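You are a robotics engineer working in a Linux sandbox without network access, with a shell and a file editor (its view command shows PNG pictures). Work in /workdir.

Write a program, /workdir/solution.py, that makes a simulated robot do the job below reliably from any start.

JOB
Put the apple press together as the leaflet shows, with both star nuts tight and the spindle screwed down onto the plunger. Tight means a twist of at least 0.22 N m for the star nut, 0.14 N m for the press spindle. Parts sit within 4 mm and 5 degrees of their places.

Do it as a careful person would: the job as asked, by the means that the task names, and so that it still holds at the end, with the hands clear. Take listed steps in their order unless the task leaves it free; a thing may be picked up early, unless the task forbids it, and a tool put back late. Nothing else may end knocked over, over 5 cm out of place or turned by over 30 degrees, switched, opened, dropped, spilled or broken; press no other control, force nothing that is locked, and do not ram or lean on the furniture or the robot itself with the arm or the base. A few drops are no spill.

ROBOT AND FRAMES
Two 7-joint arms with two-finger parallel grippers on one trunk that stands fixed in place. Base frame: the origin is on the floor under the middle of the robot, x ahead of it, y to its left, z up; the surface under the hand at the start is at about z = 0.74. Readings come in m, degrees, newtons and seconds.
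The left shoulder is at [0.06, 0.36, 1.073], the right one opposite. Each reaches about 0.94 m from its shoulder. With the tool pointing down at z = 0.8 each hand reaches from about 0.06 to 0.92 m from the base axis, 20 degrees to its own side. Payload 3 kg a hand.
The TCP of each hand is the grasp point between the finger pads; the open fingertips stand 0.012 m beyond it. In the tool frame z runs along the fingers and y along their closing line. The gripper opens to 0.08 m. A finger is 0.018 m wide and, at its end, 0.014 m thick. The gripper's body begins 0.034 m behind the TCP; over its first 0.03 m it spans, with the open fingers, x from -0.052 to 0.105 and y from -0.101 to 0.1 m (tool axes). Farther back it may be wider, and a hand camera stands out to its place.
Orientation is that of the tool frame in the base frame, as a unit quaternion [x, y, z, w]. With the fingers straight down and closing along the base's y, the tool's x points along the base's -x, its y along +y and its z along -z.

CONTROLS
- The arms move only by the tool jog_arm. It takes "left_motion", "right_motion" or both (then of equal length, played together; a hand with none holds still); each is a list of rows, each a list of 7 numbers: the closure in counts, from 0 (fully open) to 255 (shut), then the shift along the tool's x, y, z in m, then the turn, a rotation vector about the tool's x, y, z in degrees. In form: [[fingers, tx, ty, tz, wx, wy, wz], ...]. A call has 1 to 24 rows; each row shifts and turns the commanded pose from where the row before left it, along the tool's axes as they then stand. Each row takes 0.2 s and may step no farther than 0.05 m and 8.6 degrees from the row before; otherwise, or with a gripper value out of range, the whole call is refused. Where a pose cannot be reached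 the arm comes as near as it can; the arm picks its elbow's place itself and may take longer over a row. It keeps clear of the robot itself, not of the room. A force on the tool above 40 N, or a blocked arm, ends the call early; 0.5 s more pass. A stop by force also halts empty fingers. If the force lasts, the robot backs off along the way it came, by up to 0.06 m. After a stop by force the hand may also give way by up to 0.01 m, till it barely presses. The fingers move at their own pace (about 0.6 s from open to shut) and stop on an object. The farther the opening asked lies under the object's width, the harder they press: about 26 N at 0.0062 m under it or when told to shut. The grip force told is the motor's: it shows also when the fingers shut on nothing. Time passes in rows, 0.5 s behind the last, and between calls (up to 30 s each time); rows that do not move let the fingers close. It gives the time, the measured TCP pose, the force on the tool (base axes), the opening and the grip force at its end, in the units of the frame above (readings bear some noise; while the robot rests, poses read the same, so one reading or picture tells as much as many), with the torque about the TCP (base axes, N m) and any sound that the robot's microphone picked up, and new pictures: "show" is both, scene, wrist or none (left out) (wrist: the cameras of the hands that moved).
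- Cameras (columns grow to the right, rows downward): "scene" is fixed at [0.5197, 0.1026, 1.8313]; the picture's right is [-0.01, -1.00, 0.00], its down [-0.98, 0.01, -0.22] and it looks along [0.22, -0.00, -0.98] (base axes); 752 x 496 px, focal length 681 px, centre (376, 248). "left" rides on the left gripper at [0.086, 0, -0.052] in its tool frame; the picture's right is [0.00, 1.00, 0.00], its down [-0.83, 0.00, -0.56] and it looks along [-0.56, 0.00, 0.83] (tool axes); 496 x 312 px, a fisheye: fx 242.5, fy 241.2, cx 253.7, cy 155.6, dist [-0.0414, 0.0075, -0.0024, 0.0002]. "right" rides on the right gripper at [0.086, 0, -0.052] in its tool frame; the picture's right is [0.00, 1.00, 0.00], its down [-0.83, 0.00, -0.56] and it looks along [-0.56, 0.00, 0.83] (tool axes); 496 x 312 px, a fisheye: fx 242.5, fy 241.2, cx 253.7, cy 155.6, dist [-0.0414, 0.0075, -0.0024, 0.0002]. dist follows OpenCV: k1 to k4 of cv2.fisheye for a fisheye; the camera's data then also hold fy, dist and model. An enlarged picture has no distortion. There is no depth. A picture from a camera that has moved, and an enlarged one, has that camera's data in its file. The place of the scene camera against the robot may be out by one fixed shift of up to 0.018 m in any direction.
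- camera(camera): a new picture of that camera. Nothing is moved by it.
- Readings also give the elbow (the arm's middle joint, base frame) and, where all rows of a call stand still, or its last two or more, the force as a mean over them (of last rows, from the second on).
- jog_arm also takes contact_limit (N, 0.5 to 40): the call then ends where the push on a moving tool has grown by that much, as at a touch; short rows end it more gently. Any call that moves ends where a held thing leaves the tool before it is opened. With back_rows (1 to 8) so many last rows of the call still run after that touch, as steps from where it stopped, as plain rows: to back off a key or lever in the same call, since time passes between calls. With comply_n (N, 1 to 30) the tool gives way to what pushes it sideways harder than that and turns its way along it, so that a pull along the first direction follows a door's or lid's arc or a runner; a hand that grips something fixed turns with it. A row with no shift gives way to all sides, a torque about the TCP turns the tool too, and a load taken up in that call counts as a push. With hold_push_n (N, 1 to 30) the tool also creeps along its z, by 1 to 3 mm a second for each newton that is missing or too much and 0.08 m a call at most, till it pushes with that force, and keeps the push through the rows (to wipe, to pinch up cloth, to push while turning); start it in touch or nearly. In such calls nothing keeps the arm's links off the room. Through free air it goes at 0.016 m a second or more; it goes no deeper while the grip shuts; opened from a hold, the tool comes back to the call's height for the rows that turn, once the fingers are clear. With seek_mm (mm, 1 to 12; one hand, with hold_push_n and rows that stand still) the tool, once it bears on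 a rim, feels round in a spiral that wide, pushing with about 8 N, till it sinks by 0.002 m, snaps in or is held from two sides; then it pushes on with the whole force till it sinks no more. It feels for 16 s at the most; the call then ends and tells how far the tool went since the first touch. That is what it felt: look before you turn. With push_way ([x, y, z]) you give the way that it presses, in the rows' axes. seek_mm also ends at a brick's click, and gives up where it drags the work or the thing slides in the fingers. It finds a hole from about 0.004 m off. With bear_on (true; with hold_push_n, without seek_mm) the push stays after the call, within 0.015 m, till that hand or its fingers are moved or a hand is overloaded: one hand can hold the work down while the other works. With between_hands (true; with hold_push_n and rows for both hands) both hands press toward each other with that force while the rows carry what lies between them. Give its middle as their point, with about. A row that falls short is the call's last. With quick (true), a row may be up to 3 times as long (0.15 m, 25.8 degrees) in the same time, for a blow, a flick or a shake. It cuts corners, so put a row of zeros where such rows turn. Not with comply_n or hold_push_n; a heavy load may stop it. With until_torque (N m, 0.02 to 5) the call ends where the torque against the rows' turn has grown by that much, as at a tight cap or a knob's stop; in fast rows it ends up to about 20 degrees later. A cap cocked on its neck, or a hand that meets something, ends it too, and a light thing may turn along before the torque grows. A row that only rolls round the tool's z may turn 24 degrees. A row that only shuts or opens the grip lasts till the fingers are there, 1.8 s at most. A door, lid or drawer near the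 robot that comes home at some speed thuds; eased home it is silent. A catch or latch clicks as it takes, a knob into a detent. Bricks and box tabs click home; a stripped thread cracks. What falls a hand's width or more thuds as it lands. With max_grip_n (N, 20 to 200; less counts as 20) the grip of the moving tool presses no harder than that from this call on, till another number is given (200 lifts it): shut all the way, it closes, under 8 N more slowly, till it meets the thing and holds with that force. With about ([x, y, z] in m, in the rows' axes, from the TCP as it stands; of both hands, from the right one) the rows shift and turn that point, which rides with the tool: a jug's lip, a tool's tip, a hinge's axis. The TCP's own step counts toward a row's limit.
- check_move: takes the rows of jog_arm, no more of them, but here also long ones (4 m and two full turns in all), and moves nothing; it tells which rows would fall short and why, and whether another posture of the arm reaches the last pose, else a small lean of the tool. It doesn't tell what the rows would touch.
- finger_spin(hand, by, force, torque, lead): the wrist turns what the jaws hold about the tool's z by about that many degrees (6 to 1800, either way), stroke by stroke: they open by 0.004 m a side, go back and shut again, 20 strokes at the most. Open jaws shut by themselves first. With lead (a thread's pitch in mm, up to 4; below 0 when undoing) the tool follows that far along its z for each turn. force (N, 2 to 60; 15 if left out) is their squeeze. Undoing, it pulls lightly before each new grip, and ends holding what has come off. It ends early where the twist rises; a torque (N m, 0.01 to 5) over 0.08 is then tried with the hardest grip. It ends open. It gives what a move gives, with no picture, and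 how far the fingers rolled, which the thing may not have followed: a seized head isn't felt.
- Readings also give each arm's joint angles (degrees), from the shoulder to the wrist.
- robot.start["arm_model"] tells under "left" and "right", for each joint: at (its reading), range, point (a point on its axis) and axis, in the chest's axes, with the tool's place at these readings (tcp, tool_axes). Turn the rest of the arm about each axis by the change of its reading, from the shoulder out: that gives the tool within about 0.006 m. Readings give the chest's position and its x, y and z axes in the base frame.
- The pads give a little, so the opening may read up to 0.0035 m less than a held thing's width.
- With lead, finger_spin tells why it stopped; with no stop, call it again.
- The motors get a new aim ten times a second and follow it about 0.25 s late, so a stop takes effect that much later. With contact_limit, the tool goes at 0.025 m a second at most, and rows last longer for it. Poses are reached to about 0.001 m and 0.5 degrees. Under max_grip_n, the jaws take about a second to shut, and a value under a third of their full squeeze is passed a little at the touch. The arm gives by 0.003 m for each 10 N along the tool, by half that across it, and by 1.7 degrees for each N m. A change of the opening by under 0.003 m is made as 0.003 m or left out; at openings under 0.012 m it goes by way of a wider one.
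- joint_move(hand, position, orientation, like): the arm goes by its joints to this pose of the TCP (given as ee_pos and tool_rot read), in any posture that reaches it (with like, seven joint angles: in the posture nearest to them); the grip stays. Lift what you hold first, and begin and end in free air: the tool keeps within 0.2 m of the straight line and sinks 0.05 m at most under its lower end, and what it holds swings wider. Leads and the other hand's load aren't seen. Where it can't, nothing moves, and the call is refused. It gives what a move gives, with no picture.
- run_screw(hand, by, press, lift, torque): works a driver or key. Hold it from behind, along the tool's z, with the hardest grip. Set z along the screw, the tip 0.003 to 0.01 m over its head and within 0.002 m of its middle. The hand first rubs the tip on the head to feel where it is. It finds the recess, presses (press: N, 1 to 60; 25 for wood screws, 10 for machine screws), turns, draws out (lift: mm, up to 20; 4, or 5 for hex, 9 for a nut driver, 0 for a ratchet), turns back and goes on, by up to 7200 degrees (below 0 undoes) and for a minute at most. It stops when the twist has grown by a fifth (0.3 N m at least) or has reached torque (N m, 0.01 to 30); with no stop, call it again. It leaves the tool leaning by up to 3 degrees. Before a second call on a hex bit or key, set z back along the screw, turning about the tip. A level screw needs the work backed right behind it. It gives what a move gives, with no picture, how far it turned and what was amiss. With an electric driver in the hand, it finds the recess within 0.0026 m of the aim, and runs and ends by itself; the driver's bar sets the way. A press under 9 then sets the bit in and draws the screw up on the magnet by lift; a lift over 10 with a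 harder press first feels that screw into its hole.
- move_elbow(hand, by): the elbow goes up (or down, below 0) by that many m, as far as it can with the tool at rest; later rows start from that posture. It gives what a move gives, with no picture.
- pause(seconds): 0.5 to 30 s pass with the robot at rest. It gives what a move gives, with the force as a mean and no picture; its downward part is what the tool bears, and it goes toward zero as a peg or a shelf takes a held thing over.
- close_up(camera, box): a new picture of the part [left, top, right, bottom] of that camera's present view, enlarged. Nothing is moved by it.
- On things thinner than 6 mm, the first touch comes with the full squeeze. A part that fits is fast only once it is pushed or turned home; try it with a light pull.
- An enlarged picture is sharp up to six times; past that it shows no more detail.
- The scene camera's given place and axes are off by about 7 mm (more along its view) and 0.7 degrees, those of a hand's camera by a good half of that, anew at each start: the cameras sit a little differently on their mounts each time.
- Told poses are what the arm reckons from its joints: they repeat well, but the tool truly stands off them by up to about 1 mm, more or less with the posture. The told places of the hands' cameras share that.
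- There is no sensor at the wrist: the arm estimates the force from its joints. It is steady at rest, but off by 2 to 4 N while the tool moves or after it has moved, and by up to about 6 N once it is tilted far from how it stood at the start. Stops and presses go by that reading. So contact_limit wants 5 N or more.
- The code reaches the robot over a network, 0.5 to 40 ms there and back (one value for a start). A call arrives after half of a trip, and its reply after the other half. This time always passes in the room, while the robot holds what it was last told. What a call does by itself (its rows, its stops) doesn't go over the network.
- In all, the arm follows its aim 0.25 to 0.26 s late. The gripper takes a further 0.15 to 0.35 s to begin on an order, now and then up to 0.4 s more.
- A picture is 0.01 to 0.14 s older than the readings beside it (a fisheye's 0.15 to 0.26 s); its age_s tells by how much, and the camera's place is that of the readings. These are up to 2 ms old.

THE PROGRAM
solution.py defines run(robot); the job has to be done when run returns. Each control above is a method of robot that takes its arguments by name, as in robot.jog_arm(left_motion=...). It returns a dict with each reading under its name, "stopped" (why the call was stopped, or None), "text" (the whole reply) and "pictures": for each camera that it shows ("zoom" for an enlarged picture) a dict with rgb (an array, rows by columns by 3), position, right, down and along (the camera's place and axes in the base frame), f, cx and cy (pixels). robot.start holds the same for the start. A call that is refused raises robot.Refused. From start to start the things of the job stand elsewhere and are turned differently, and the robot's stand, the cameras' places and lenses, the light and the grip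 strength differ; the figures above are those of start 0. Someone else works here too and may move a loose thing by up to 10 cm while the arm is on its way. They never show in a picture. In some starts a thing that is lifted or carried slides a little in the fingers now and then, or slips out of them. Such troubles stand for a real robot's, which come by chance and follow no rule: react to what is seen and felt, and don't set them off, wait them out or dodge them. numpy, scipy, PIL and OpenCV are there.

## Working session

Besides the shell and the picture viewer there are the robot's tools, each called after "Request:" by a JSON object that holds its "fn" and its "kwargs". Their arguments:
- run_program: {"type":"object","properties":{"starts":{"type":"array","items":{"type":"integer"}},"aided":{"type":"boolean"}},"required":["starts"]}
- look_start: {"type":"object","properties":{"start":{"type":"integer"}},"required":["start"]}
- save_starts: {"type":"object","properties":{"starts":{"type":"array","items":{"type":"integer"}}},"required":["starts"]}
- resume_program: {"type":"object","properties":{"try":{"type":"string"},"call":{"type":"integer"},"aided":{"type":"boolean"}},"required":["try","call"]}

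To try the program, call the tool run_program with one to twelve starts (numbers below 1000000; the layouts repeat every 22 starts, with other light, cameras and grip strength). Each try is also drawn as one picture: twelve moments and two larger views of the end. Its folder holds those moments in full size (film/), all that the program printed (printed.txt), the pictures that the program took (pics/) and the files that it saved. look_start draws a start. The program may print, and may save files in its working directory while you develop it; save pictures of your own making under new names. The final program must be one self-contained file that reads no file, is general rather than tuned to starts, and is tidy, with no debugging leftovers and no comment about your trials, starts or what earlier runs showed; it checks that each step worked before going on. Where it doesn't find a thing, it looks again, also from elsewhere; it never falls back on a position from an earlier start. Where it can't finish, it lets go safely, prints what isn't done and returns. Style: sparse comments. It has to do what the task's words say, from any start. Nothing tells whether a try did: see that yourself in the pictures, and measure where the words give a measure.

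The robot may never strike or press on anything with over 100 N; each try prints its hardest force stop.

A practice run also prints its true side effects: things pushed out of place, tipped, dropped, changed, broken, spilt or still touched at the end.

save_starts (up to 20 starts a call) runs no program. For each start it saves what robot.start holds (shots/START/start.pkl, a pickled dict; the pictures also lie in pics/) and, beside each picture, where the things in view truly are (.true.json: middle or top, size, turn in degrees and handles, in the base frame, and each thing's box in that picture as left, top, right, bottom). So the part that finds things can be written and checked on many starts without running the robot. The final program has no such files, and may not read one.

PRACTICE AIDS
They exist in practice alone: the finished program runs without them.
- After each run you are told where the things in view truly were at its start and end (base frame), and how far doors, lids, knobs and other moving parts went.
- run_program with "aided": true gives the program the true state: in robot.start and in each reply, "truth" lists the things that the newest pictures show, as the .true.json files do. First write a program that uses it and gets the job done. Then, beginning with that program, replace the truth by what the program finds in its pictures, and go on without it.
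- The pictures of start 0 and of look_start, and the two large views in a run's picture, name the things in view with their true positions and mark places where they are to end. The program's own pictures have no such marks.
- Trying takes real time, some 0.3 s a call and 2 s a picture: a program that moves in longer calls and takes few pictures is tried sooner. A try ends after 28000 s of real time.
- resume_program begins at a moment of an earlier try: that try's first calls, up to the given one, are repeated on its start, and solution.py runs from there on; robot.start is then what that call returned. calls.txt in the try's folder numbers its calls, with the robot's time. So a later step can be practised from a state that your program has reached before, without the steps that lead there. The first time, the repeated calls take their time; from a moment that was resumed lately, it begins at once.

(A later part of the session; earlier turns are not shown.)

Request:
{"fn": "run_program", "kwargs": {"starts": [173,174,175,176,177,178,179,180,181,182,183]}}

```text
start 173: the program ran to its end; ended at 1371 s after 672 calls; force stops 0; side effects: none; picture: runs/059_start173/film.png
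truly, at the start (base frame, m): juice dish middle [0.625, 0.365, 0.755], turned -94.0 degrees; slatted cage middle [0.827, 0.472, 0.782], turned -90.0 degrees; press plunger middle [0.838, 0.34, 0.798], turned -92.0 degrees; spacer tube middle [0.896, -0.148, 0.851], turned -125.0 degrees; spacer tube middle [0.858, -0.201, 0.851], turned -125.0 degrees; cross beam middle [0.622, -0.165, 0.755], turned -91.0 degrees; star nut middle [0.711, -0.145, 0.751], turned -69.0 degrees; star nut middle [0.697, -0.228, 0.751], turned -92.0 degrees; press spindle middle [0.809, -0.271, 0.792], turned -125.0 degrees; peg block middle [0.853, -0.21, 0.78], turned -125.0 degrees; apple press base middle [0.77, 0.11, 0.832], turned -90.0 degrees
truly, at the end (base frame, m): juice dish middle [0.771, 0.11, 0.772], turned -152.0 degrees; slatted cage middle [0.77, 0.11, 0.803], turned -116.0 degrees; press plunger middle [0.769, 0.11, 0.824], turned -73.0 degrees; spacer tube middle [0.771, 0.007, 0.823], turned -104.0 degrees; spacer tube middle [0.77, 0.212, 0.823], turned -73.0 degrees; cross beam middle [0.769, 0.11, 0.905], turned -90.0 degrees; star nut middle [0.77, 0.213, 0.923], turned -75.0 degrees; star nut middle [0.77, 0.007, 0.923], turned -92.0 degrees; press spindle middle [0.769, 0.11, 0.93], turned -104.0 degrees

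start 174: the program ran to its end; ended at 1427 s after 720 calls; force stops 0; side effects: none; picture: runs/059_start174/film.png
truly, at the start (base frame, m): juice dish middle [0.688, 0.34, 0.755], turned -86.0 degrees; slatted cage middle [0.716, 0.503, 0.782], turned -85.0 degrees; press plunger middle [0.842, 0.346, 0.798], turned -96.0 degrees; spacer tube middle [0.816, -0.113, 0.851], turned -77.0 degrees; spacer tube middle [0.831, -0.177, 0.851], turned -77.0 degrees; cross beam middle [0.617, -0.187, 0.755], turned -111.0 degrees; star nut middle [0.728, -0.112, 0.751], turned -83.0 degrees; star nut middle [0.735, -0.195, 0.751], turned -79.0 degrees; press spindle middle [0.85, -0.259, 0.792], turned -77.0 degrees; apple press base middle [0.77, 0.11, 0.832], turned -90.0 degrees; peg block middle [0.833, -0.186, 0.78], turned -77.0 degrees
truly, at the end (base frame, m): juice dish middle [0.771, 0.109, 0.772], turned -124.0 degrees; slatted cage middle [0.77, 0.109, 0.803], turned -116.0 degrees; press plunger middle [0.77, 0.11, 0.824], turned -171.0 degrees; spacer tube middle [0.77, 0.213, 0.823], turned -30.0 degrees; spacer tube middle [0.769, 0.007, 0.823], turned -60.0 degrees; cross beam middle [0.769, 0.109, 0.905], turned -90.0 degrees; star nut middle [0.77, 0.213, 0.923], turned -120.0 degrees; star nut middle [0.77, 0.007, 0.923], turned -75.0 degrees; press spindle middle [0.769, 0.109, 0.93], turned -31.0 degrees
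trouble: the juice dish slipped out of the left hand

start 175: the program ran to its end; ended at 1369 s after 667 calls; force stops 0; side effects: none; picture: runs/059_start175/film.png
truly, at the start (base frame, m): juice dish middle [0.66, 0.342, 0.755], turned -93.0 degrees; slatted cage middle [0.66, 0.516, 0.782], turned -57.0 degrees; press plunger middle [0.829, 0.311, 0.798], turned -105.0 degrees; spacer tube middle [0.79, -0.095, 0.851], turned -75.0 degrees; spacer tube middle [0.807, -0.158, 0.851], turned -75.0 degrees; cross beam middle [0.621, -0.175, 0.755], turned -98.0 degrees; star nut middle [0.702, -0.106, 0.751], turned -114.0 degrees; star nut middle [0.702, -0.174, 0.751], turned -74.0 degrees; press spindle middle [0.829, -0.24, 0.792], turned -75.0 degrees; peg block middle [0.809, -0.168, 0.78], turned -75.0 degrees; apple press base middle [0.77, 0.11, 0.832], turned -90.0 degrees
truly, at the end (base frame, m): juice dish middle [0.769, 0.11, 0.772], turned -150.0 degrees; slatted cage middle [0.771, 0.11, 0.803], turned -86.0 degrees; press plunger middle [0.77, 0.111, 0.824], turned -106.0 degrees; spacer tube middle [0.77, 0.213, 0.823], turned -13.0 degrees; spacer tube middle [0.77, 0.008, 0.823], turned -63.0 degrees; cross beam middle [0.771, 0.11, 0.905], turned -90.0 degrees; star nut middle [0.77, 0.214, 0.923], turned -140.0 degrees; star nut middle [0.77, 0.008, 0.923], turned -79.0 degrees; press spindle middle [0.771, 0.11, 0.93], turned -36.0 degrees

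start 176: the program ran to its end; ended at 1400 s after 698 calls; force stops 0; side effects: none; picture: runs/059_start176/film.png
truly, at the start (base frame, m): juice dish middle [0.668, 0.342, 0.755], turned -94.0 degrees; slatted cage middle [0.823, 0.479, 0.782], turned -90.0 degrees; press plunger middle [0.824, 0.348, 0.798], turned -106.0 degrees; spacer tube middle [0.9, -0.151, 0.851], turned -114.0 degrees; spacer tube middle [0.873, -0.21, 0.851], turned -114.0 degrees; cross beam middle [0.616, -0.179, 0.755], turned -102.0 degrees; star nut middle [0.737, -0.125, 0.751], turned -65.0 degrees; star nut middle [0.706, -0.224, 0.751], turned -56.0 degrees; press spindle middle [0.839, -0.287, 0.792], turned -114.0 degrees
truly, at the end (base frame, m): juice dish middle [0.77, 0.111, 0.772], turned -153.0 degrees; slatted cage middle [0.769, 0.11, 0.803], turned -111.0 degrees; press plunger middle [0.77, 0.11, 0.824], turned -91.0 degrees; spacer tube middle [0.769, 0.007, 0.823], turned -106.0 degrees; spacer tube middle [0.77, 0.213, 0.823], turned -90.0 degrees; cross beam middle [0.769, 0.109, 0.905], turned -90.0 degrees; star nut middle [0.77, 0.213, 0.923], turned -45.0 degrees; star nut middle [0.77, 0.007, 0.923], turned -32.0 degrees; press spindle middle [0.769, 0.109, 0.93], turned -83.0 degrees
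trouble: the star nut slipped out of the right hand

start 177: the program ran to its end; ended at 1443 s after 719 calls; force stops 0; side effects: none; picture: runs/059_start177/film.png
truly, at the start (base frame, m): juice dish middle [0.618, 0.375, 0.755], turned -88.0 degrees; slatted cage middle [0.732, 0.541, 0.782], turned -98.0 degrees; press plunger middle [0.806, 0.402, 0.798], turned -84.0 degrees; spacer tube middle [0.881, -0.116, 0.851], turned -104.0 degrees; spacer tube middle [0.865, -0.179, 0.851], turned -104.0 degrees; cross beam middle [0.609, -0.123, 0.755], turned -113.0 degrees; star nut middle [0.712, -0.129, 0.751], turned -100.0 degrees; star nut middle [0.745, -0.236, 0.751], turned -57.0 degrees; press spindle middle [0.844, -0.262, 0.792], turned -104.0 degrees
truly, at the end (base frame, m): juice dish middle [0.77, 0.109, 0.772], turned -146.0 degrees; slatted cage middle [0.769, 0.109, 0.803], turned -12.0 degrees; press plunger middle [0.77, 0.111, 0.824], turned -159.0 degrees; spacer tube middle [0.769, 0.007, 0.823], turned -82.0 degrees; spacer tube middle [0.77, 0.213, 0.823], turned -90.0 degrees; cross beam middle [0.769, 0.11, 0.905], turned -90.0 degrees; star nut middle [0.77, 0.213, 0.923], turned -124.0 degrees; star nut middle [0.77, 0.007, 0.923], turned -65.0 degrees; press spindle middle [0.769, 0.11, 0.93], turned -94.0 degrees
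trouble: the cage slipped out of the left hand

start 178: the program ran to its end; ended at 1448 s after 741 calls; force stops 0; side effects: none; picture: runs/059_start178/film.png
truly, at the start (base frame, m): juice dish middle [0.678, 0.337, 0.755], turned -89.0 degrees; slatted cage middle [0.779, 0.521, 0.782], turned -69.0 degrees; press plunger middle [0.841, 0.362, 0.798], turned -70.0 degrees; spacer tube middle [0.91, -0.096, 0.851], turned -111.0 degrees; spacer tube middle [0.887, -0.156, 0.851], turned -111.0 degrees; cross beam middle [0.62, -0.11, 0.755], turned -91.0 degrees; star nut middle [0.775, -0.155, 0.751], turned -91.0 degrees; star nut middle [0.689, -0.144, 0.751], turned -56.0 degrees; press spindle middle [0.856, -0.236, 0.792], turned -111.0 degrees; apple press base middle [0.77, 0.11, 0.832], turned -90.0 degrees
truly, at the end (base frame, m): juice dish middle [0.771, 0.11, 0.772], turned -133.0 degrees; slatted cage middle [0.77, 0.109, 0.803], turned 6.0 degrees; press plunger middle [0.77, 0.112, 0.824], turned 133.0 degrees; spacer tube middle [0.769, 0.007, 0.823], turned -105.0 degrees; spacer tube middle [0.769, 0.214, 0.823], turned -89.0 degrees; cross beam middle [0.769, 0.111, 0.905], turned -90.0 degrees; star nut middle [0.77, 0.007, 0.923], turned -78.0 degrees; star nut middle [0.769, 0.213, 0.923], turned -63.0 degrees; press spindle middle [0.769, 0.111, 0.93], turned -92.0 degrees
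trouble: the cage is not where it was
trouble: the plunger slipped out of the left hand

start 179: the program ran to its end; ended at 1390 s after 675 calls; force stops 0; side effects: none; picture: runs/059_start179/film.png
truly, at the start (base frame, m): juice dish middle [0.623, 0.341, 0.755], turned -94.0 degrees; slatted cage middle [0.839, 0.506, 0.782], turned -88.0 degrees; press plunger middle [0.787, 0.341, 0.798], turned -105.0 degrees; spacer tube middle [0.813, -0.123, 0.851], turned -94.0 degrees; spacer tube middle [0.809, -0.188, 0.851], turned -94.0 degrees; cross beam middle [0.627, -0.103, 0.755], turned -91.0 degrees; star nut middle [0.709, -0.089, 0.751], turned -75.0 degrees; star nut middle [0.695, -0.175, 0.751], turned -93.0 degrees; press spindle middle [0.804, -0.273, 0.792], turned -94.0 degrees; peg block middle [0.808, -0.198, 0.78], turned -94.0 degrees; apple press base middle [0.77, 0.11, 0.832], turned -90.0 degrees
truly, at the end (base frame, m): juice dish middle [0.77, 0.11, 0.772], turned -141.0 degrees; slatted cage middle [0.769, 0.109, 0.803], turned -109.0 degrees; press plunger middle [0.77, 0.109, 0.824], turned -90.0 degrees; spacer tube middle [0.77, 0.213, 0.823], turned -45.0 degrees; spacer tube middle [0.77, 0.006, 0.823], turned -89.0 degrees; cross beam middle [0.769, 0.109, 0.905], turned -90.0 degrees; star nut middle [0.77, 0.213, 0.923], turned -125.0 degrees; star nut middle [0.769, 0.007, 0.923], turned -108.0 degrees; press spindle middle [0.769, 0.109, 0.93], turned -94.0 degrees

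start 180: the program ran to its end; ended at 1349 s after 653 calls; force stops 0; side effects: none; picture: runs/059_start180/film.png
truly, at the start (base frame, m): juice dish middle [0.64, 0.338, 0.755], turned -87.0 degrees; slatted cage middle [0.816, 0.489, 0.782], turned -121.0 degrees; press plunger middle [0.827, 0.315, 0.798], turned -89.0 degrees; spacer tube middle [0.793, -0.113, 0.851], turned -69.0 degrees; spacer tube middle [0.817, -0.173, 0.851], turned -69.0 degrees; cross beam middle [0.596, -0.08, 0.755], turned -77.0 degrees; star nut middle [0.699, -0.071, 0.751], turned -66.0 degrees; star nut middle [0.686, -0.171, 0.751], turned -88.0 degrees; press spindle middle [0.848, -0.252, 0.792], turned -69.0 degrees; peg block middle [0.821, -0.183, 0.78], turned -69.0 degrees
truly, at the end (base frame, m): juice dish middle [0.77, 0.11, 0.772], turned -128.0 degrees; slatted cage middle [0.77, 0.109, 0.803], turned -139.0 degrees; press plunger middle [0.769, 0.109, 0.824], turned -74.0 degrees; spacer tube middle [0.769, 0.213, 0.823], turned -8.0 degrees; spacer tube middle [0.769, 0.007, 0.823], turned -60.0 degrees; cross beam middle [0.769, 0.109, 0.905], turned -90.0 degrees; star nut middle [0.77, 0.213, 0.923], turned -167.0 degrees; star nut middle [0.769, 0.007, 0.923], turned -93.0 degrees; press spindle middle [0.769, 0.109, 0.93], turned -33.0 degrees

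start 181: the program ran to its end; ended at 1469 s after 732 calls; force stops 0; side effects: none; picture: runs/059_start181/film.png
truly, at the start (base frame, m): juice dish middle [0.659, 0.337, 0.755], turned -85.0 degrees; slatted cage middle [0.788, 0.511, 0.782], turned -80.0 degrees; press plunger middle [0.853, 0.326, 0.798], turned -107.0 degrees; spacer tube middle [0.804, -0.094, 0.851], turned -84.0 degrees; spacer tube middle [0.811, -0.159, 0.851], turned -84.0 degrees; cross beam middle [0.595, -0.146, 0.755], turned -74.0 degrees; star nut middle [0.699, -0.138, 0.751], turned -119.0 degrees; star nut middle [0.69, -0.204, 0.751], turned -95.0 degrees; press spindle middle [0.82, -0.243, 0.792], turned -84.0 degrees; peg block middle [0.812, -0.169, 0.78], turned -84.0 degrees; apple press base middle [0.77, 0.11, 0.832], turned -90.0 degrees
truly, at the end (base frame, m): juice dish middle [0.771, 0.109, 0.772], turned -146.0 degrees; slatted cage middle [0.77, 0.11, 0.803], turned -105.0 degrees; press plunger middle [0.771, 0.11, 0.824], turned -107.0 degrees; spacer tube middle [0.77, 0.213, 0.823], turned -30.0 degrees; spacer tube middle [0.769, 0.007, 0.823], turned -77.0 degrees; cross beam middle [0.769, 0.109, 0.905], turned -90.0 degrees; star nut middle [0.769, 0.007, 0.923], turned 16.0 degrees; star nut middle [0.77, 0.213, 0.923], turned -94.0 degrees; press spindle middle [0.769, 0.109, 0.93], turned -78.0 degrees
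trouble: the star nut slipped out of the left hand
trouble: the star nut is not where it was

start 182: the program ran to its end; ended at 1546 s after 802 calls; force stops 0; side effects: none; picture: runs/059_start182/film.png
truly, at the start (base frame, m): juice dish middle [0.66, 0.35, 0.755], turned -90.0 degrees; slatted cage middle [0.807, 0.542, 0.782], turned -63.0 degrees; press plunger middle [0.836, 0.385, 0.798], turned -81.0 degrees; spacer tube middle [0.87, -0.159, 0.851], turned -115.0 degrees; spacer tube middle [0.843, -0.218, 0.851], turned -115.0 degrees; cross beam middle [0.609, -0.125, 0.755], turned -107.0 degrees; star nut middle [0.788, -0.072, 0.751], turned -128.0 degrees; star nut middle [0.719, -0.126, 0.751], turned -97.0 degrees; press spindle middle [0.807, -0.295, 0.792], turned -115.0 degrees; apple press base middle [0.77, 0.11, 0.832], turned -90.0 degrees; peg block middle [0.839, -0.227, 0.78], turned -115.0 degrees
truly, at the end (base frame, m): juice dish middle [0.772, 0.11, 0.772], turned -146.0 degrees; slatted cage middle [0.771, 0.108, 0.803], turned 7.0 degrees; press plunger middle [0.772, 0.11, 0.824], turned -81.0 degrees; spacer tube middle [0.769, 0.007, 0.823], turned -105.0 degrees; spacer tube middle [0.77, 0.212, 0.823], turned -119.0 degrees; cross beam middle [0.769, 0.109, 0.905], turned -90.0 degrees; star nut middle [0.769, 0.007, 0.923], turned 175.0 degrees; star nut middle [0.77, 0.213, 0.923], turned -138.0 degrees; press spindle middle [0.769, 0.109, 0.93], turned -93.0 degrees
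trouble: the cage slipped out of the left hand
trouble: the cross beam slipped out of the left hand

start 183: the program ran to its end; ended at 1400 s after 687 calls; force stops 0; side effects: none; picture: runs/059_start183/film.png
truly, at the start (base frame, m): juice dish middle [0.639, 0.339, 0.755], turned -89.0 degrees; slatted cage middle [0.662, 0.52, 0.782], turned -60.0 degrees; press plunger middle [0.824, 0.354, 0.798], turned -76.0 degrees; spacer tube middle [0.884, -0.126, 0.851], turned -125.0 degrees; spacer tube middle [0.846, -0.178, 0.851], turned -125.0 degrees; cross beam middle [0.616, -0.148, 0.755], turned -84.0 degrees; star nut middle [0.691, -0.093, 0.751], turned -69.0 degrees; star nut middle [0.704, -0.166, 0.751], turned -81.0 degrees; press spindle middle [0.797, -0.248, 0.792], turned -125.0 degrees; peg block middle [0.841, -0.187, 0.78], turned -125.0 degrees; apple press base middle [0.77, 0.11, 0.832], turned -90.0 degrees
truly, at the end (base frame, m): juice dish middle [0.77, 0.111, 0.772], turned -133.0 degrees; slatted cage middle [0.77, 0.111, 0.803], turned -87.0 degrees; press plunger middle [0.77, 0.11, 0.824], turned -151.0 degrees; spacer tube middle [0.769, 0.006, 0.823], turned -105.0 degrees; spacer tube middle [0.77, 0.213, 0.823], turned -74.0 degrees; cross beam middle [0.769, 0.11, 0.905], turned -90.0 degrees; star nut middle [0.77, 0.213, 0.923], turned -95.0 degrees; star nut middle [0.769, 0.007, 0.923], turned -80.0 degrees; press spindle middle [0.769, 0.11, 0.93], turned -106.0 degrees
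```

```bash
cd /workdir && cmp solution.py final_v3.py && cmp solution.py runs/059_start183/solution.py && echo same
```

```text
same
```

Request:
{"fn": "run_program", "kwargs": {"starts": [184,185,186,187,188,189,190,191,192,193,194]}}

```text
start 184: the program ran to its end; ended at 1369 s after 677 calls; force stops 0; side effects: none; picture: runs/060_start184/film.png
truly, at the start (base frame, m): juice dish middle [0.629, 0.343, 0.755], turned -87.0 degrees; slatted cage middle [0.764, 0.522, 0.782], turned -81.0 degrees; press plunger middle [0.82, 0.377, 0.798], turned -91.0 degrees; spacer tube middle [0.797, -0.15, 0.851], turned -86.0 degrees; spacer tube middle [0.802, -0.214, 0.851], turned -86.0 degrees; cross beam middle [0.638, -0.209, 0.755], turned -84.0 degrees; star nut middle [0.722, -0.112, 0.751], turned -102.0 degrees; star nut middle [0.709, -0.209, 0.751], turned -82.0 degrees; press spindle middle [0.809, -0.299, 0.792], turned -86.0 degrees; peg block middle [0.803, -0.224, 0.78], turned -86.0 degrees; apple press base middle [0.77, 0.11, 0.832], turned -90.0 degrees
truly, at the end (base frame, m): juice dish middle [0.771, 0.11, 0.772], turned -128.0 degrees; slatted cage middle [0.772, 0.11, 0.803], turned -97.0 degrees; press plunger middle [0.77, 0.11, 0.824], turned -166.0 degrees; spacer tube middle [0.77, 0.213, 0.823], turned -30.0 degrees; spacer tube middle [0.769, 0.007, 0.823], turned -89.0 degrees; cross beam middle [0.769, 0.109, 0.905], turned -90.0 degrees; star nut middle [0.77, 0.213, 0.923], turned -152.0 degrees; star nut middle [0.769, 0.007, 0.923], turned -78.0 degrees; press spindle middle [0.769, 0.109, 0.93], turned -92.0 degrees

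start 185: the program ran to its end; ended at 1374 s after 712 calls; force stops 0; side effects: none; picture: runs/060_start185/film.png
truly, at the start (base frame, m): juice dish middle [0.636, 0.333, 0.755], turned -91.0 degrees; slatted cage middle [0.71, 0.534, 0.782], turned -117.0 degrees; press plunger middle [0.794, 0.366, 0.798], turned -74.0 degrees; spacer tube middle [0.822, -0.078, 0.851], turned -82.0 degrees; spacer tube middle [0.831, -0.143, 0.851], turned -82.0 degrees; cross beam middle [0.58, -0.144, 0.755], turned -99.0 degrees; star nut middle [0.672, -0.073, 0.751], turned -98.0 degrees; star nut middle [0.667, -0.243, 0.751], turned -96.0 degrees; press spindle middle [0.843, -0.227, 0.792], turned -82.0 degrees; apple press base middle [0.77, 0.11, 0.832], turned -90.0 degrees; peg block middle [0.832, -0.152, 0.78], turned -82.0 degrees
truly, at the end (base frame, m): juice dish middle [0.77, 0.11, 0.772], turned -137.0 degrees; slatted cage middle [0.77, 0.11, 0.803], turned -151.0 degrees; press plunger middle [0.77, 0.11, 0.824], turned -90.0 degrees; spacer tube middle [0.769, 0.212, 0.823], turned -28.0 degrees; spacer tube middle [0.769, 0.006, 0.823], turned -77.0 degrees; cross beam middle [0.769, 0.109, 0.905], turned -90.0 degrees; star nut middle [0.77, 0.213, 0.923], turned 150.0 degrees; star nut middle [0.769, 0.007, 0.923], turned -124.0 degrees; press spindle middle [0.769, 0.109, 0.93], turned -34.0 degrees

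start 186: the program ran to its end; ended at 1373 s after 689 calls; force stops 0; side effects: none; picture: runs/060_start186/film.png
truly, at the start (base frame, m): juice dish middle [0.63, 0.382, 0.755], turned -89.0 degrees; slatted cage middle [0.798, 0.523, 0.782], turned -108.0 degrees; press plunger middle [0.783, 0.341, 0.798], turned -111.0 degrees; spacer tube middle [0.784, -0.079, 0.851], turned -90.0 degrees; spacer tube middle [0.785, -0.144, 0.851], turned -90.0 degrees; cross beam middle [0.621, -0.215, 0.755], turned -97.0 degrees; star nut middle [0.703, -0.083, 0.751], turned -96.0 degrees; star nut middle [0.7, -0.234, 0.751], turned -96.0 degrees; press spindle middle [0.786, -0.229, 0.792], turned -90.0 degrees; peg block middle [0.785, -0.154, 0.78], turned -90.0 degrees; apple press base middle [0.77, 0.11, 0.832], turned -90.0 degrees
truly, at the end (base frame, m): juice dish middle [0.771, 0.11, 0.772], turned -146.0 degrees; slatted cage middle [0.771, 0.11, 0.803], turned -138.0 degrees; press plunger middle [0.771, 0.111, 0.824], turned -126.0 degrees; spacer tube middle [0.77, 0.213, 0.823], turned -30.0 degrees; spacer tube middle [0.771, 0.007, 0.823], turned -89.0 degrees; cross beam middle [0.769, 0.109, 0.905], turned -90.0 degrees; star nut middle [0.77, 0.213, 0.923], turned -138.0 degrees; star nut middle [0.77, 0.007, 0.923], turned -93.0 degrees; press spindle middle [0.769, 0.109, 0.93], turned -93.0 degrees

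start 187: the program ran to its end; ended at 1429 s after 719 calls; force stops 0; side effects: none; picture: runs/060_start187/film.png
truly, at the start (base frame, m): juice dish middle [0.66, 0.345, 0.755], turned -91.0 degrees; slatted cage middle [0.685, 0.524, 0.782], turned -64.0 degrees; press plunger middle [0.807, 0.384, 0.798], turned -89.0 degrees; spacer tube middle [0.802, -0.084, 0.851], turned -86.0 degrees; spacer tube middle [0.807, -0.149, 0.851], turned -86.0 degrees; cross beam middle [0.59, -0.186, 0.755], turned -103.0 degrees; star nut middle [0.679, -0.15, 0.751], turned -129.0 degrees; star nut middle [0.688, -0.237, 0.751], turned -68.0 degrees; press spindle middle [0.813, -0.234, 0.792], turned -86.0 degrees; peg block middle [0.808, -0.159, 0.78], turned -86.0 degrees; apple press base middle [0.77, 0.11, 0.832], turned -90.0 degrees
truly, at the end (base frame, m): juice dish middle [0.77, 0.109, 0.772], turned -147.0 degrees; slatted cage middle [0.77, 0.11, 0.803], turned -89.0 degrees; press plunger middle [0.771, 0.11, 0.824], turned -75.0 degrees; spacer tube middle [0.77, 0.213, 0.823], turned -26.0 degrees; spacer tube middle [0.77, 0.008, 0.823], turned -83.0 degrees; cross beam middle [0.77, 0.109, 0.905], turned -90.0 degrees; star nut middle [0.77, 0.213, 0.923], turned -133.0 degrees; star nut middle [0.77, 0.007, 0.923], turned -72.0 degrees; press spindle middle [0.77, 0.109, 0.93], turned -80.0 degrees
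trouble: the spacer tube has slid to the fingertips

start 188: the program ran to its end; ended at 1361 s after 676 calls; force stops 0; side effects: none; picture: runs/060_start188/film.png
truly, at the start (base frame, m): juice dish middle [0.626, 0.368, 0.755], turned -94.0 degrees; slatted cage middle [0.823, 0.508, 0.782], turned -92.0 degrees; press plunger middle [0.816, 0.304, 0.798], turned -97.0 degrees; spacer tube middle [0.792, -0.134, 0.851], turned -94.0 degrees; spacer tube middle [0.787, -0.199, 0.851], turned -94.0 degrees; cross beam middle [0.611, -0.16, 0.755], turned -75.0 degrees; star nut middle [0.708, -0.058, 0.751], turned -94.0 degrees; star nut middle [0.699, -0.178, 0.751], turned -100.0 degrees; press spindle middle [0.781, -0.284, 0.792], turned -94.0 degrees; peg block middle [0.786, -0.209, 0.78], turned -94.0 degrees; apple press base middle [0.77, 0.11, 0.832], turned -90.0 degrees
truly, at the end (base frame, m): juice dish middle [0.771, 0.11, 0.772], turned -153.0 degrees; slatted cage middle [0.77, 0.111, 0.803], turned -124.0 degrees; press plunger middle [0.77, 0.111, 0.824], turned -98.0 degrees; spacer tube middle [0.77, 0.213, 0.823], turned -47.0 degrees; spacer tube middle [0.77, 0.007, 0.823], turned -82.0 degrees; cross beam middle [0.769, 0.11, 0.905], turned -90.0 degrees; star nut middle [0.77, 0.213, 0.923], turned -111.0 degrees; star nut middle [0.77, 0.007, 0.923], turned -93.0 degrees; press spindle middle [0.769, 0.11, 0.93], turned -97.0 degrees

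start 189: the program ran to its end; ended at 1447 s after 723 calls; force stops 0; side effects: none; picture: runs/060_start189/film.png
truly, at the start (base frame, m): juice dish middle [0.629, 0.349, 0.755], turned -95.0 degrees; slatted cage middle [0.795, 0.538, 0.782], turned -81.0 degrees; press plunger middle [0.802, 0.393, 0.798], turned -109.0 degrees; spacer tube middle [0.817, -0.148, 0.851], turned -79.0 degrees; spacer tube middle [0.83, -0.212, 0.851], turned -79.0 degrees; cross beam middle [0.576, -0.055, 0.755], turned -83.0 degrees; star nut middle [0.673, -0.053, 0.751], turned -84.0 degrees; star nut middle [0.727, -0.217, 0.751], turned -82.0 degrees; press spindle middle [0.846, -0.296, 0.792], turned -79.0 degrees; apple press base middle [0.77, 0.11, 0.832], turned -90.0 degrees; peg block middle [0.832, -0.222, 0.78], turned -79.0 degrees
truly, at the end (base frame, m): juice dish middle [0.77, 0.109, 0.772], turned -154.0 degrees; slatted cage middle [0.77, 0.11, 0.803], turned -113.0 degrees; press plunger middle [0.771, 0.11, 0.824], turned -124.0 degrees; spacer tube middle [0.768, 0.007, 0.823], turned -60.0 degrees; spacer tube middle [0.769, 0.212, 0.823], turned -83.0 degrees; cross beam middle [0.769, 0.11, 0.905], turned -90.0 degrees; star nut middle [0.77, 0.213, 0.923], turned -89.0 degrees; star nut middle [0.769, 0.007, 0.923], turned -92.0 degrees; press spindle middle [0.769, 0.11, 0.93], turned -32.0 degrees
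trouble: the juice dish is not where it was

start 190: the program ran to its end; ended at 1380 s after 699 calls; force stops 0; side effects: none; picture: runs/060_start190/film.png
truly, at the start (base frame, m): juice dish middle [0.628, 0.358, 0.755], turned -93.0 degrees; slatted cage middle [0.807, 0.503, 0.782], turned -51.0 degrees; press plunger middle [0.796, 0.321, 0.798], turned -86.0 degrees; spacer tube middle [0.829, -0.117, 0.851], turned -101.0 degrees; spacer tube middle [0.817, -0.18, 0.851], turned -101.0 degrees; cross beam middle [0.613, -0.085, 0.755], turned -80.0 degrees; star nut middle [0.716, -0.066, 0.751], turned -118.0 degrees; star nut middle [0.707, -0.248, 0.751], turned -115.0 degrees; press spindle middle [0.802, -0.264, 0.792], turned -101.0 degrees; peg block middle [0.815, -0.19, 0.78], turned -101.0 degrees
truly, at the end (base frame, m): juice dish middle [0.77, 0.111, 0.772], turned -138.0 degrees; slatted cage middle [0.77, 0.11, 0.803], turned -83.0 degrees; press plunger middle [0.769, 0.11, 0.824], turned -86.0 degrees; spacer tube middle [0.77, 0.213, 0.823], turned -121.0 degrees; spacer tube middle [0.77, 0.007, 0.823], turned -89.0 degrees; cross beam middle [0.769, 0.11, 0.905], turned -90.0 degrees; star nut middle [0.77, 0.213, 0.923], turned -57.0 degrees; star nut middle [0.77, 0.007, 0.923], turned -117.0 degrees; press spindle middle [0.769, 0.11, 0.93], turned -94.0 degrees

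start 191: the program ran to its end; ended at 1644 s after 902 calls; force stops 0; side effects: none; picture: runs/060_start191/film.png
truly, at the start (base frame, m): juice dish middle [0.661, 0.332, 0.755], turned -90.0 degrees; slatted cage middle [0.83, 0.504, 0.782], turned -70.0 degrees; press plunger middle [0.838, 0.333, 0.798], turned -111.0 degrees; spacer tube middle [0.865, -0.102, 0.851], turned -111.0 degrees; spacer tube middle [0.842, -0.163, 0.851], turned -111.0 degrees; cross beam middle [0.631, -0.194, 0.755], turned -95.0 degrees; star nut middle [0.698, -0.141, 0.751], turned -104.0 degrees; star nut middle [0.707, -0.249, 0.751], turned -91.0 degrees; press spindle middle [0.813, -0.243, 0.792], turned -111.0 degrees; apple press base middle [0.77, 0.11, 0.832], turned -90.0 degrees; peg block middle [0.839, -0.173, 0.78], turned -111.0 degrees
truly, at the end (base frame, m): juice dish middle [0.77, 0.111, 0.772], turned -133.0 degrees; slatted cage middle [0.769, 0.11, 0.803], turned -96.0 degrees; press plunger middle [0.77, 0.11, 0.824], turned -96.0 degrees; spacer tube middle [0.769, 0.007, 0.823], turned -105.0 degrees; spacer tube middle [0.77, 0.213, 0.823], turned -90.0 degrees; cross beam middle [0.769, 0.11, 0.905], turned -90.0 degrees; star nut middle [0.77, 0.213, 0.923], turned -105.0 degrees; star nut middle [0.77, 0.007, 0.923], turned -91.0 degrees; press spindle middle [0.769, 0.11, 0.93], turned -92.0 degrees

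start 192: the program ran to its end; ended at 1382 s after 681 calls; force stops 0; side effects: none; picture: runs/060_start192/film.png
truly, at the start (base frame, m): juice dish middle [0.628, 0.338, 0.755], turned -84.0 degrees; slatted cage middle [0.71, 0.537, 0.782], turned -71.0 degrees; press plunger middle [0.795, 0.302, 0.798], turned -101.0 degrees; spacer tube middle [0.821, -0.144, 0.851], turned -91.0 degrees; spacer tube middle [0.82, -0.209, 0.851], turned -91.0 degrees; cross beam middle [0.616, -0.151, 0.755], turned -92.0 degrees; star nut middle [0.75, -0.051, 0.751], turned -91.0 degrees; star nut middle [0.737, -0.118, 0.751], turned -87.0 degrees; press spindle middle [0.818, -0.294, 0.792], turned -91.0 degrees; apple press base middle [0.77, 0.11, 0.832], turned -90.0 degrees; peg block middle [0.819, -0.219, 0.78], turned -91.0 degrees
truly, at the end (base frame, m): juice dish middle [0.771, 0.11, 0.772], turned -124.0 degrees; slatted cage middle [0.771, 0.109, 0.803], turned -91.0 degrees; press plunger middle [0.771, 0.11, 0.824], turned -102.0 degrees; spacer tube middle [0.77, 0.212, 0.823], turned -124.0 degrees; spacer tube middle [0.77, 0.008, 0.823], turned -76.0 degrees; cross beam middle [0.769, 0.109, 0.905], turned -90.0 degrees; star nut middle [0.77, 0.007, 0.923], turned 178.0 degrees; star nut middle [0.77, 0.213, 0.923], turned -139.0 degrees; press spindle middle [0.769, 0.109, 0.93], turned -80.0 degrees

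start 193: the program ran to its end; ended at 1372 s after 696 calls; force stops 0; side effects: none; picture: runs/060_start193/film.png
truly, at the start (base frame, m): juice dish middle [0.66, 0.35, 0.755], turned -90.0 degrees; slatted cage middle [0.81, 0.517, 0.782], turned -102.0 degrees; press plunger middle [0.847, 0.308, 0.798], turned -91.0 degrees; spacer tube middle [0.81, -0.084, 0.851], turned -71.0 degrees; spacer tube middle [0.831, -0.145, 0.851], turned -71.0 degrees; cross beam middle [0.587, -0.125, 0.755], turned -81.0 degrees; star nut middle [0.688, -0.14, 0.751], turned -96.0 degrees; star nut middle [0.706, -0.207, 0.751], turned -102.0 degrees; press spindle middle [0.858, -0.226, 0.792], turned -71.0 degrees; peg block middle [0.834, -0.155, 0.78], turned -71.0 degrees; apple press base middle [0.77, 0.11, 0.832], turned -90.0 degrees
truly, at the end (base frame, m): juice dish middle [0.771, 0.11, 0.772], turned -146.0 degrees; slatted cage middle [0.77, 0.11, 0.803], turned -113.0 degrees; press plunger middle [0.77, 0.112, 0.824], turned -78.0 degrees; spacer tube middle [0.769, 0.213, 0.823], turned -13.0 degrees; spacer tube middle [0.77, 0.007, 0.823], turned -60.0 degrees; cross beam middle [0.769, 0.11, 0.905], turned -90.0 degrees; star nut middle [0.77, 0.213, 0.923], turned -124.0 degrees; star nut middle [0.77, 0.007, 0.923], turned -105.0 degrees; press spindle middle [0.769, 0.11, 0.93], turned -32.0 degrees

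start 194: the program ran to its end; ended at 1364 s after 665 calls; force stops 0; side effects: none; picture: runs/060_start194/film.png
truly, at the start (base frame, m): juice dish middle [0.652, 0.347, 0.755], turned -88.0 degrees; slatted cage middle [0.816, 0.514, 0.782], turned -97.0 degrees; press plunger middle [0.82, 0.346, 0.798], turned -98.0 degrees; spacer tube middle [0.81, -0.118, 0.851], turned -94.0 degrees; spacer tube middle [0.805, -0.183, 0.851], turned -94.0 degrees; cross beam middle [0.603, -0.087, 0.755], turned -74.0 degrees; star nut middle [0.693, -0.155, 0.751], turned -78.0 degrees; star nut middle [0.707, -0.259, 0.751], turned -91.0 degrees; press spindle middle [0.799, -0.268, 0.792], turned -94.0 degrees; apple press base middle [0.77, 0.11, 0.832], turned -90.0 degrees; peg block middle [0.804, -0.193, 0.78], turned -94.0 degrees
truly, at the end (base frame, m): juice dish middle [0.771, 0.11, 0.772], turned -146.0 degrees; slatted cage middle [0.77, 0.11, 0.803], turned -117.0 degrees; press plunger middle [0.769, 0.11, 0.824], turned -82.0 degrees; spacer tube middle [0.77, 0.213, 0.823], turned -45.0 degrees; spacer tube middle [0.769, 0.007, 0.823], turned -88.0 degrees; cross beam middle [0.769, 0.11, 0.905], turned -90.0 degrees; star nut middle [0.77, 0.213, 0.923], turned -94.0 degrees; star nut middle [0.769, 0.007, 0.923], turned -95.0 degrees; press spindle middle [0.769, 0.11, 0.93], turned -84.0 degrees
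```

```bash
cd /workdir && cmp solution.py final_v3.py && echo same && wc -l solution.py && python3 -m py_compile solution.py && grep -nE "open\(|pickle|truth|imwrite|\.save\(|np\.load|start [0-9]|trial|earlier run" solution.py | head; ls runs | tail -25; ls runs/060_start191; cat runs/060_start191/printed.txt
```

```text
same
1809 solution.py
1238:        trial = Thing(BASE, self.base.pose)
1239:        quality = rate(views, trial, [0.005, 0.005, 0.0003, 0.001, 0.001, 0.03], self.things(self.base), reaches=(10, 6, 3, 2))
1240:        if quality > LIKELY and norm(trial.surface - self.base.surface).max() > 0.0028:
1241:            change = trial.pose @ self.base.pose.inverse()
1283:        trials = (Thing(part.shape, pose) for _, pose in scan(scanned, part.shape, seeds, shifts, 0.003, others))
1285:        for trial in itertools.islice((t for t in trials if plausible(part, t, others, 0.008)), 12 if askew else 6):
1286:            quality = rate(views, trial, part.slack(askew), others, **options)
1287:            if plausible(part, trial, others, 0.004):
1288:                rated.append((quality + 0.14 * self.pegged(trial), trial.pose))
1345:            trial = Thing(part.shape, part.pose)
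058_start167
058_start169
058_start170
059_start173
059_start174
059_start175
059_start176
059_start177
059_start178
059_start179
059_start180
059_start181
059_start182
059_start183
060_start184
060_start185
060_start186
060_start187
060_start188
060_start189
060_start190
060_start191
060_start192
060_start193
060_start194
calls.txt
film
film.png
pics
printed.txt
solution.py
```

```bash
cd /workdir && for d in runs/060_start191 runs/060_start190; do echo $d; head -3 $d/calls.txt | cut -c1-200; awk '{for(i=1;i<=NF;i++) if($i ~ /^(jog_arm|close_up|camera|finger_spin|joint_move|check_move|pause|move_elbow)/){split($i,a,"("); c[a[1]]++; break}} END{for(k in c) print "  ",k,c[k]}' $d/calls.txt; tail -1 $d/calls.txt | cut -c1-200; done
```

```text
runs/060_start191
1 0.1 s check_move
2 2.6 s jog_arm
3 2.6 s check_move
   joint_move 4
   jog_arm 322
   finger_spin 11
   check_move 199
   pause 160
   close_up 206
902 1643.7 s jog_arm
runs/060_start190
1 0.1 s check_move
2 2.4 s jog_arm
3 2.4 s check_move
   joint_move 3
   jog_arm 291
   finger_spin 11
   check_move 129
   pause 118
   close_up 147
699 1379.5 s jog_arm
```

View /workdir/runs/060_start191/film.png

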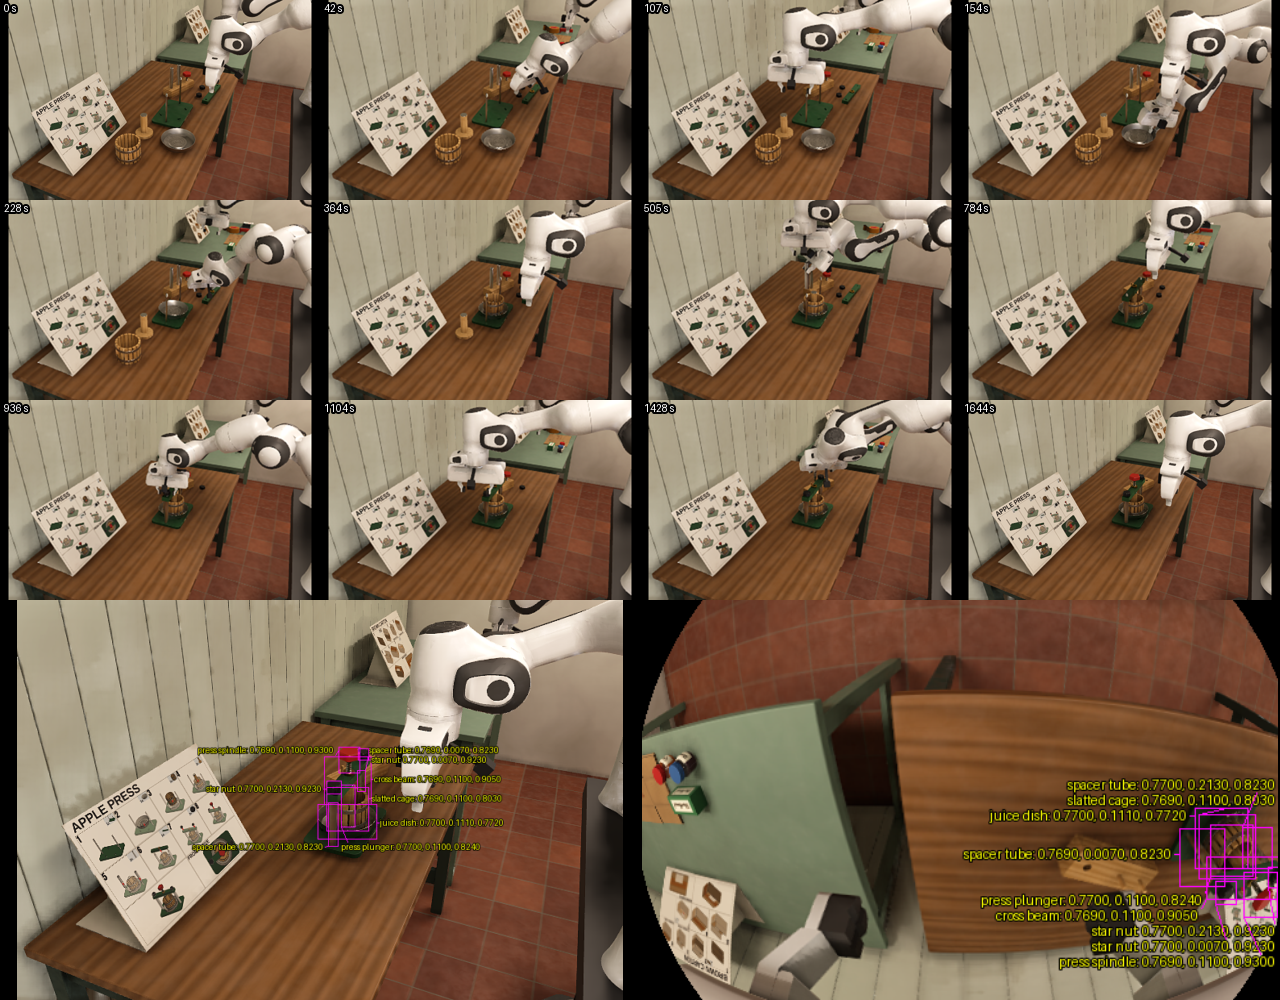

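```bash
cd /workdir && for d in runs/059_start* runs/060_start*; do cmp -s $d/solution.py solution.py && s=same || s=DIFF; echo "$d $s $(wc -l < $d/calls.txt) :: $(tr '\n' '|' < $d/printed.txt | cut -c1-260)"; done
```

```text
runs/059_start173 same 672 :: 
runs/059_start174 same 720 :: trouble: the juice dish slipped out of the left hand|
runs/059_start175 same 667 :: 
runs/059_start176 same 698 :: trouble: the star nut slipped out of the right hand|
runs/059_start177 same 719 :: trouble: the cage slipped out of the left hand|
runs/059_start178 same 741 :: trouble: the cage is not where it was|trouble: the plunger slipped out of the left hand|
runs/059_start179 same 675 :: 
runs/059_start180 same 653 :: 
runs/059_start181 same 732 :: trouble: the star nut slipped out of the left hand|trouble: the star nut is not where it was|
runs/059_start182 same 802 :: trouble: the cage slipped out of the left hand|trouble: the cross beam slipped out of the left hand|
runs/059_start183 same 687 :: 
runs/060_start184 same 677 :: 
runs/060_start185 same 712 :: 
runs/060_start186 same 689 :: 
runs/060_start187 same 719 :: trouble: the spacer tube has slid to the fingertips|
runs/060_start188 same 676 :: 
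runs/060_start189 same 723 :: trouble: the juice dish is not where it was|
runs/060_start190 same 699 :: 
runs/060_start191 same 902 :: 
runs/060_start192 same 681 :: 
runs/060_start193 same 696 :: 
runs/060_start194 same 665 :: 
```

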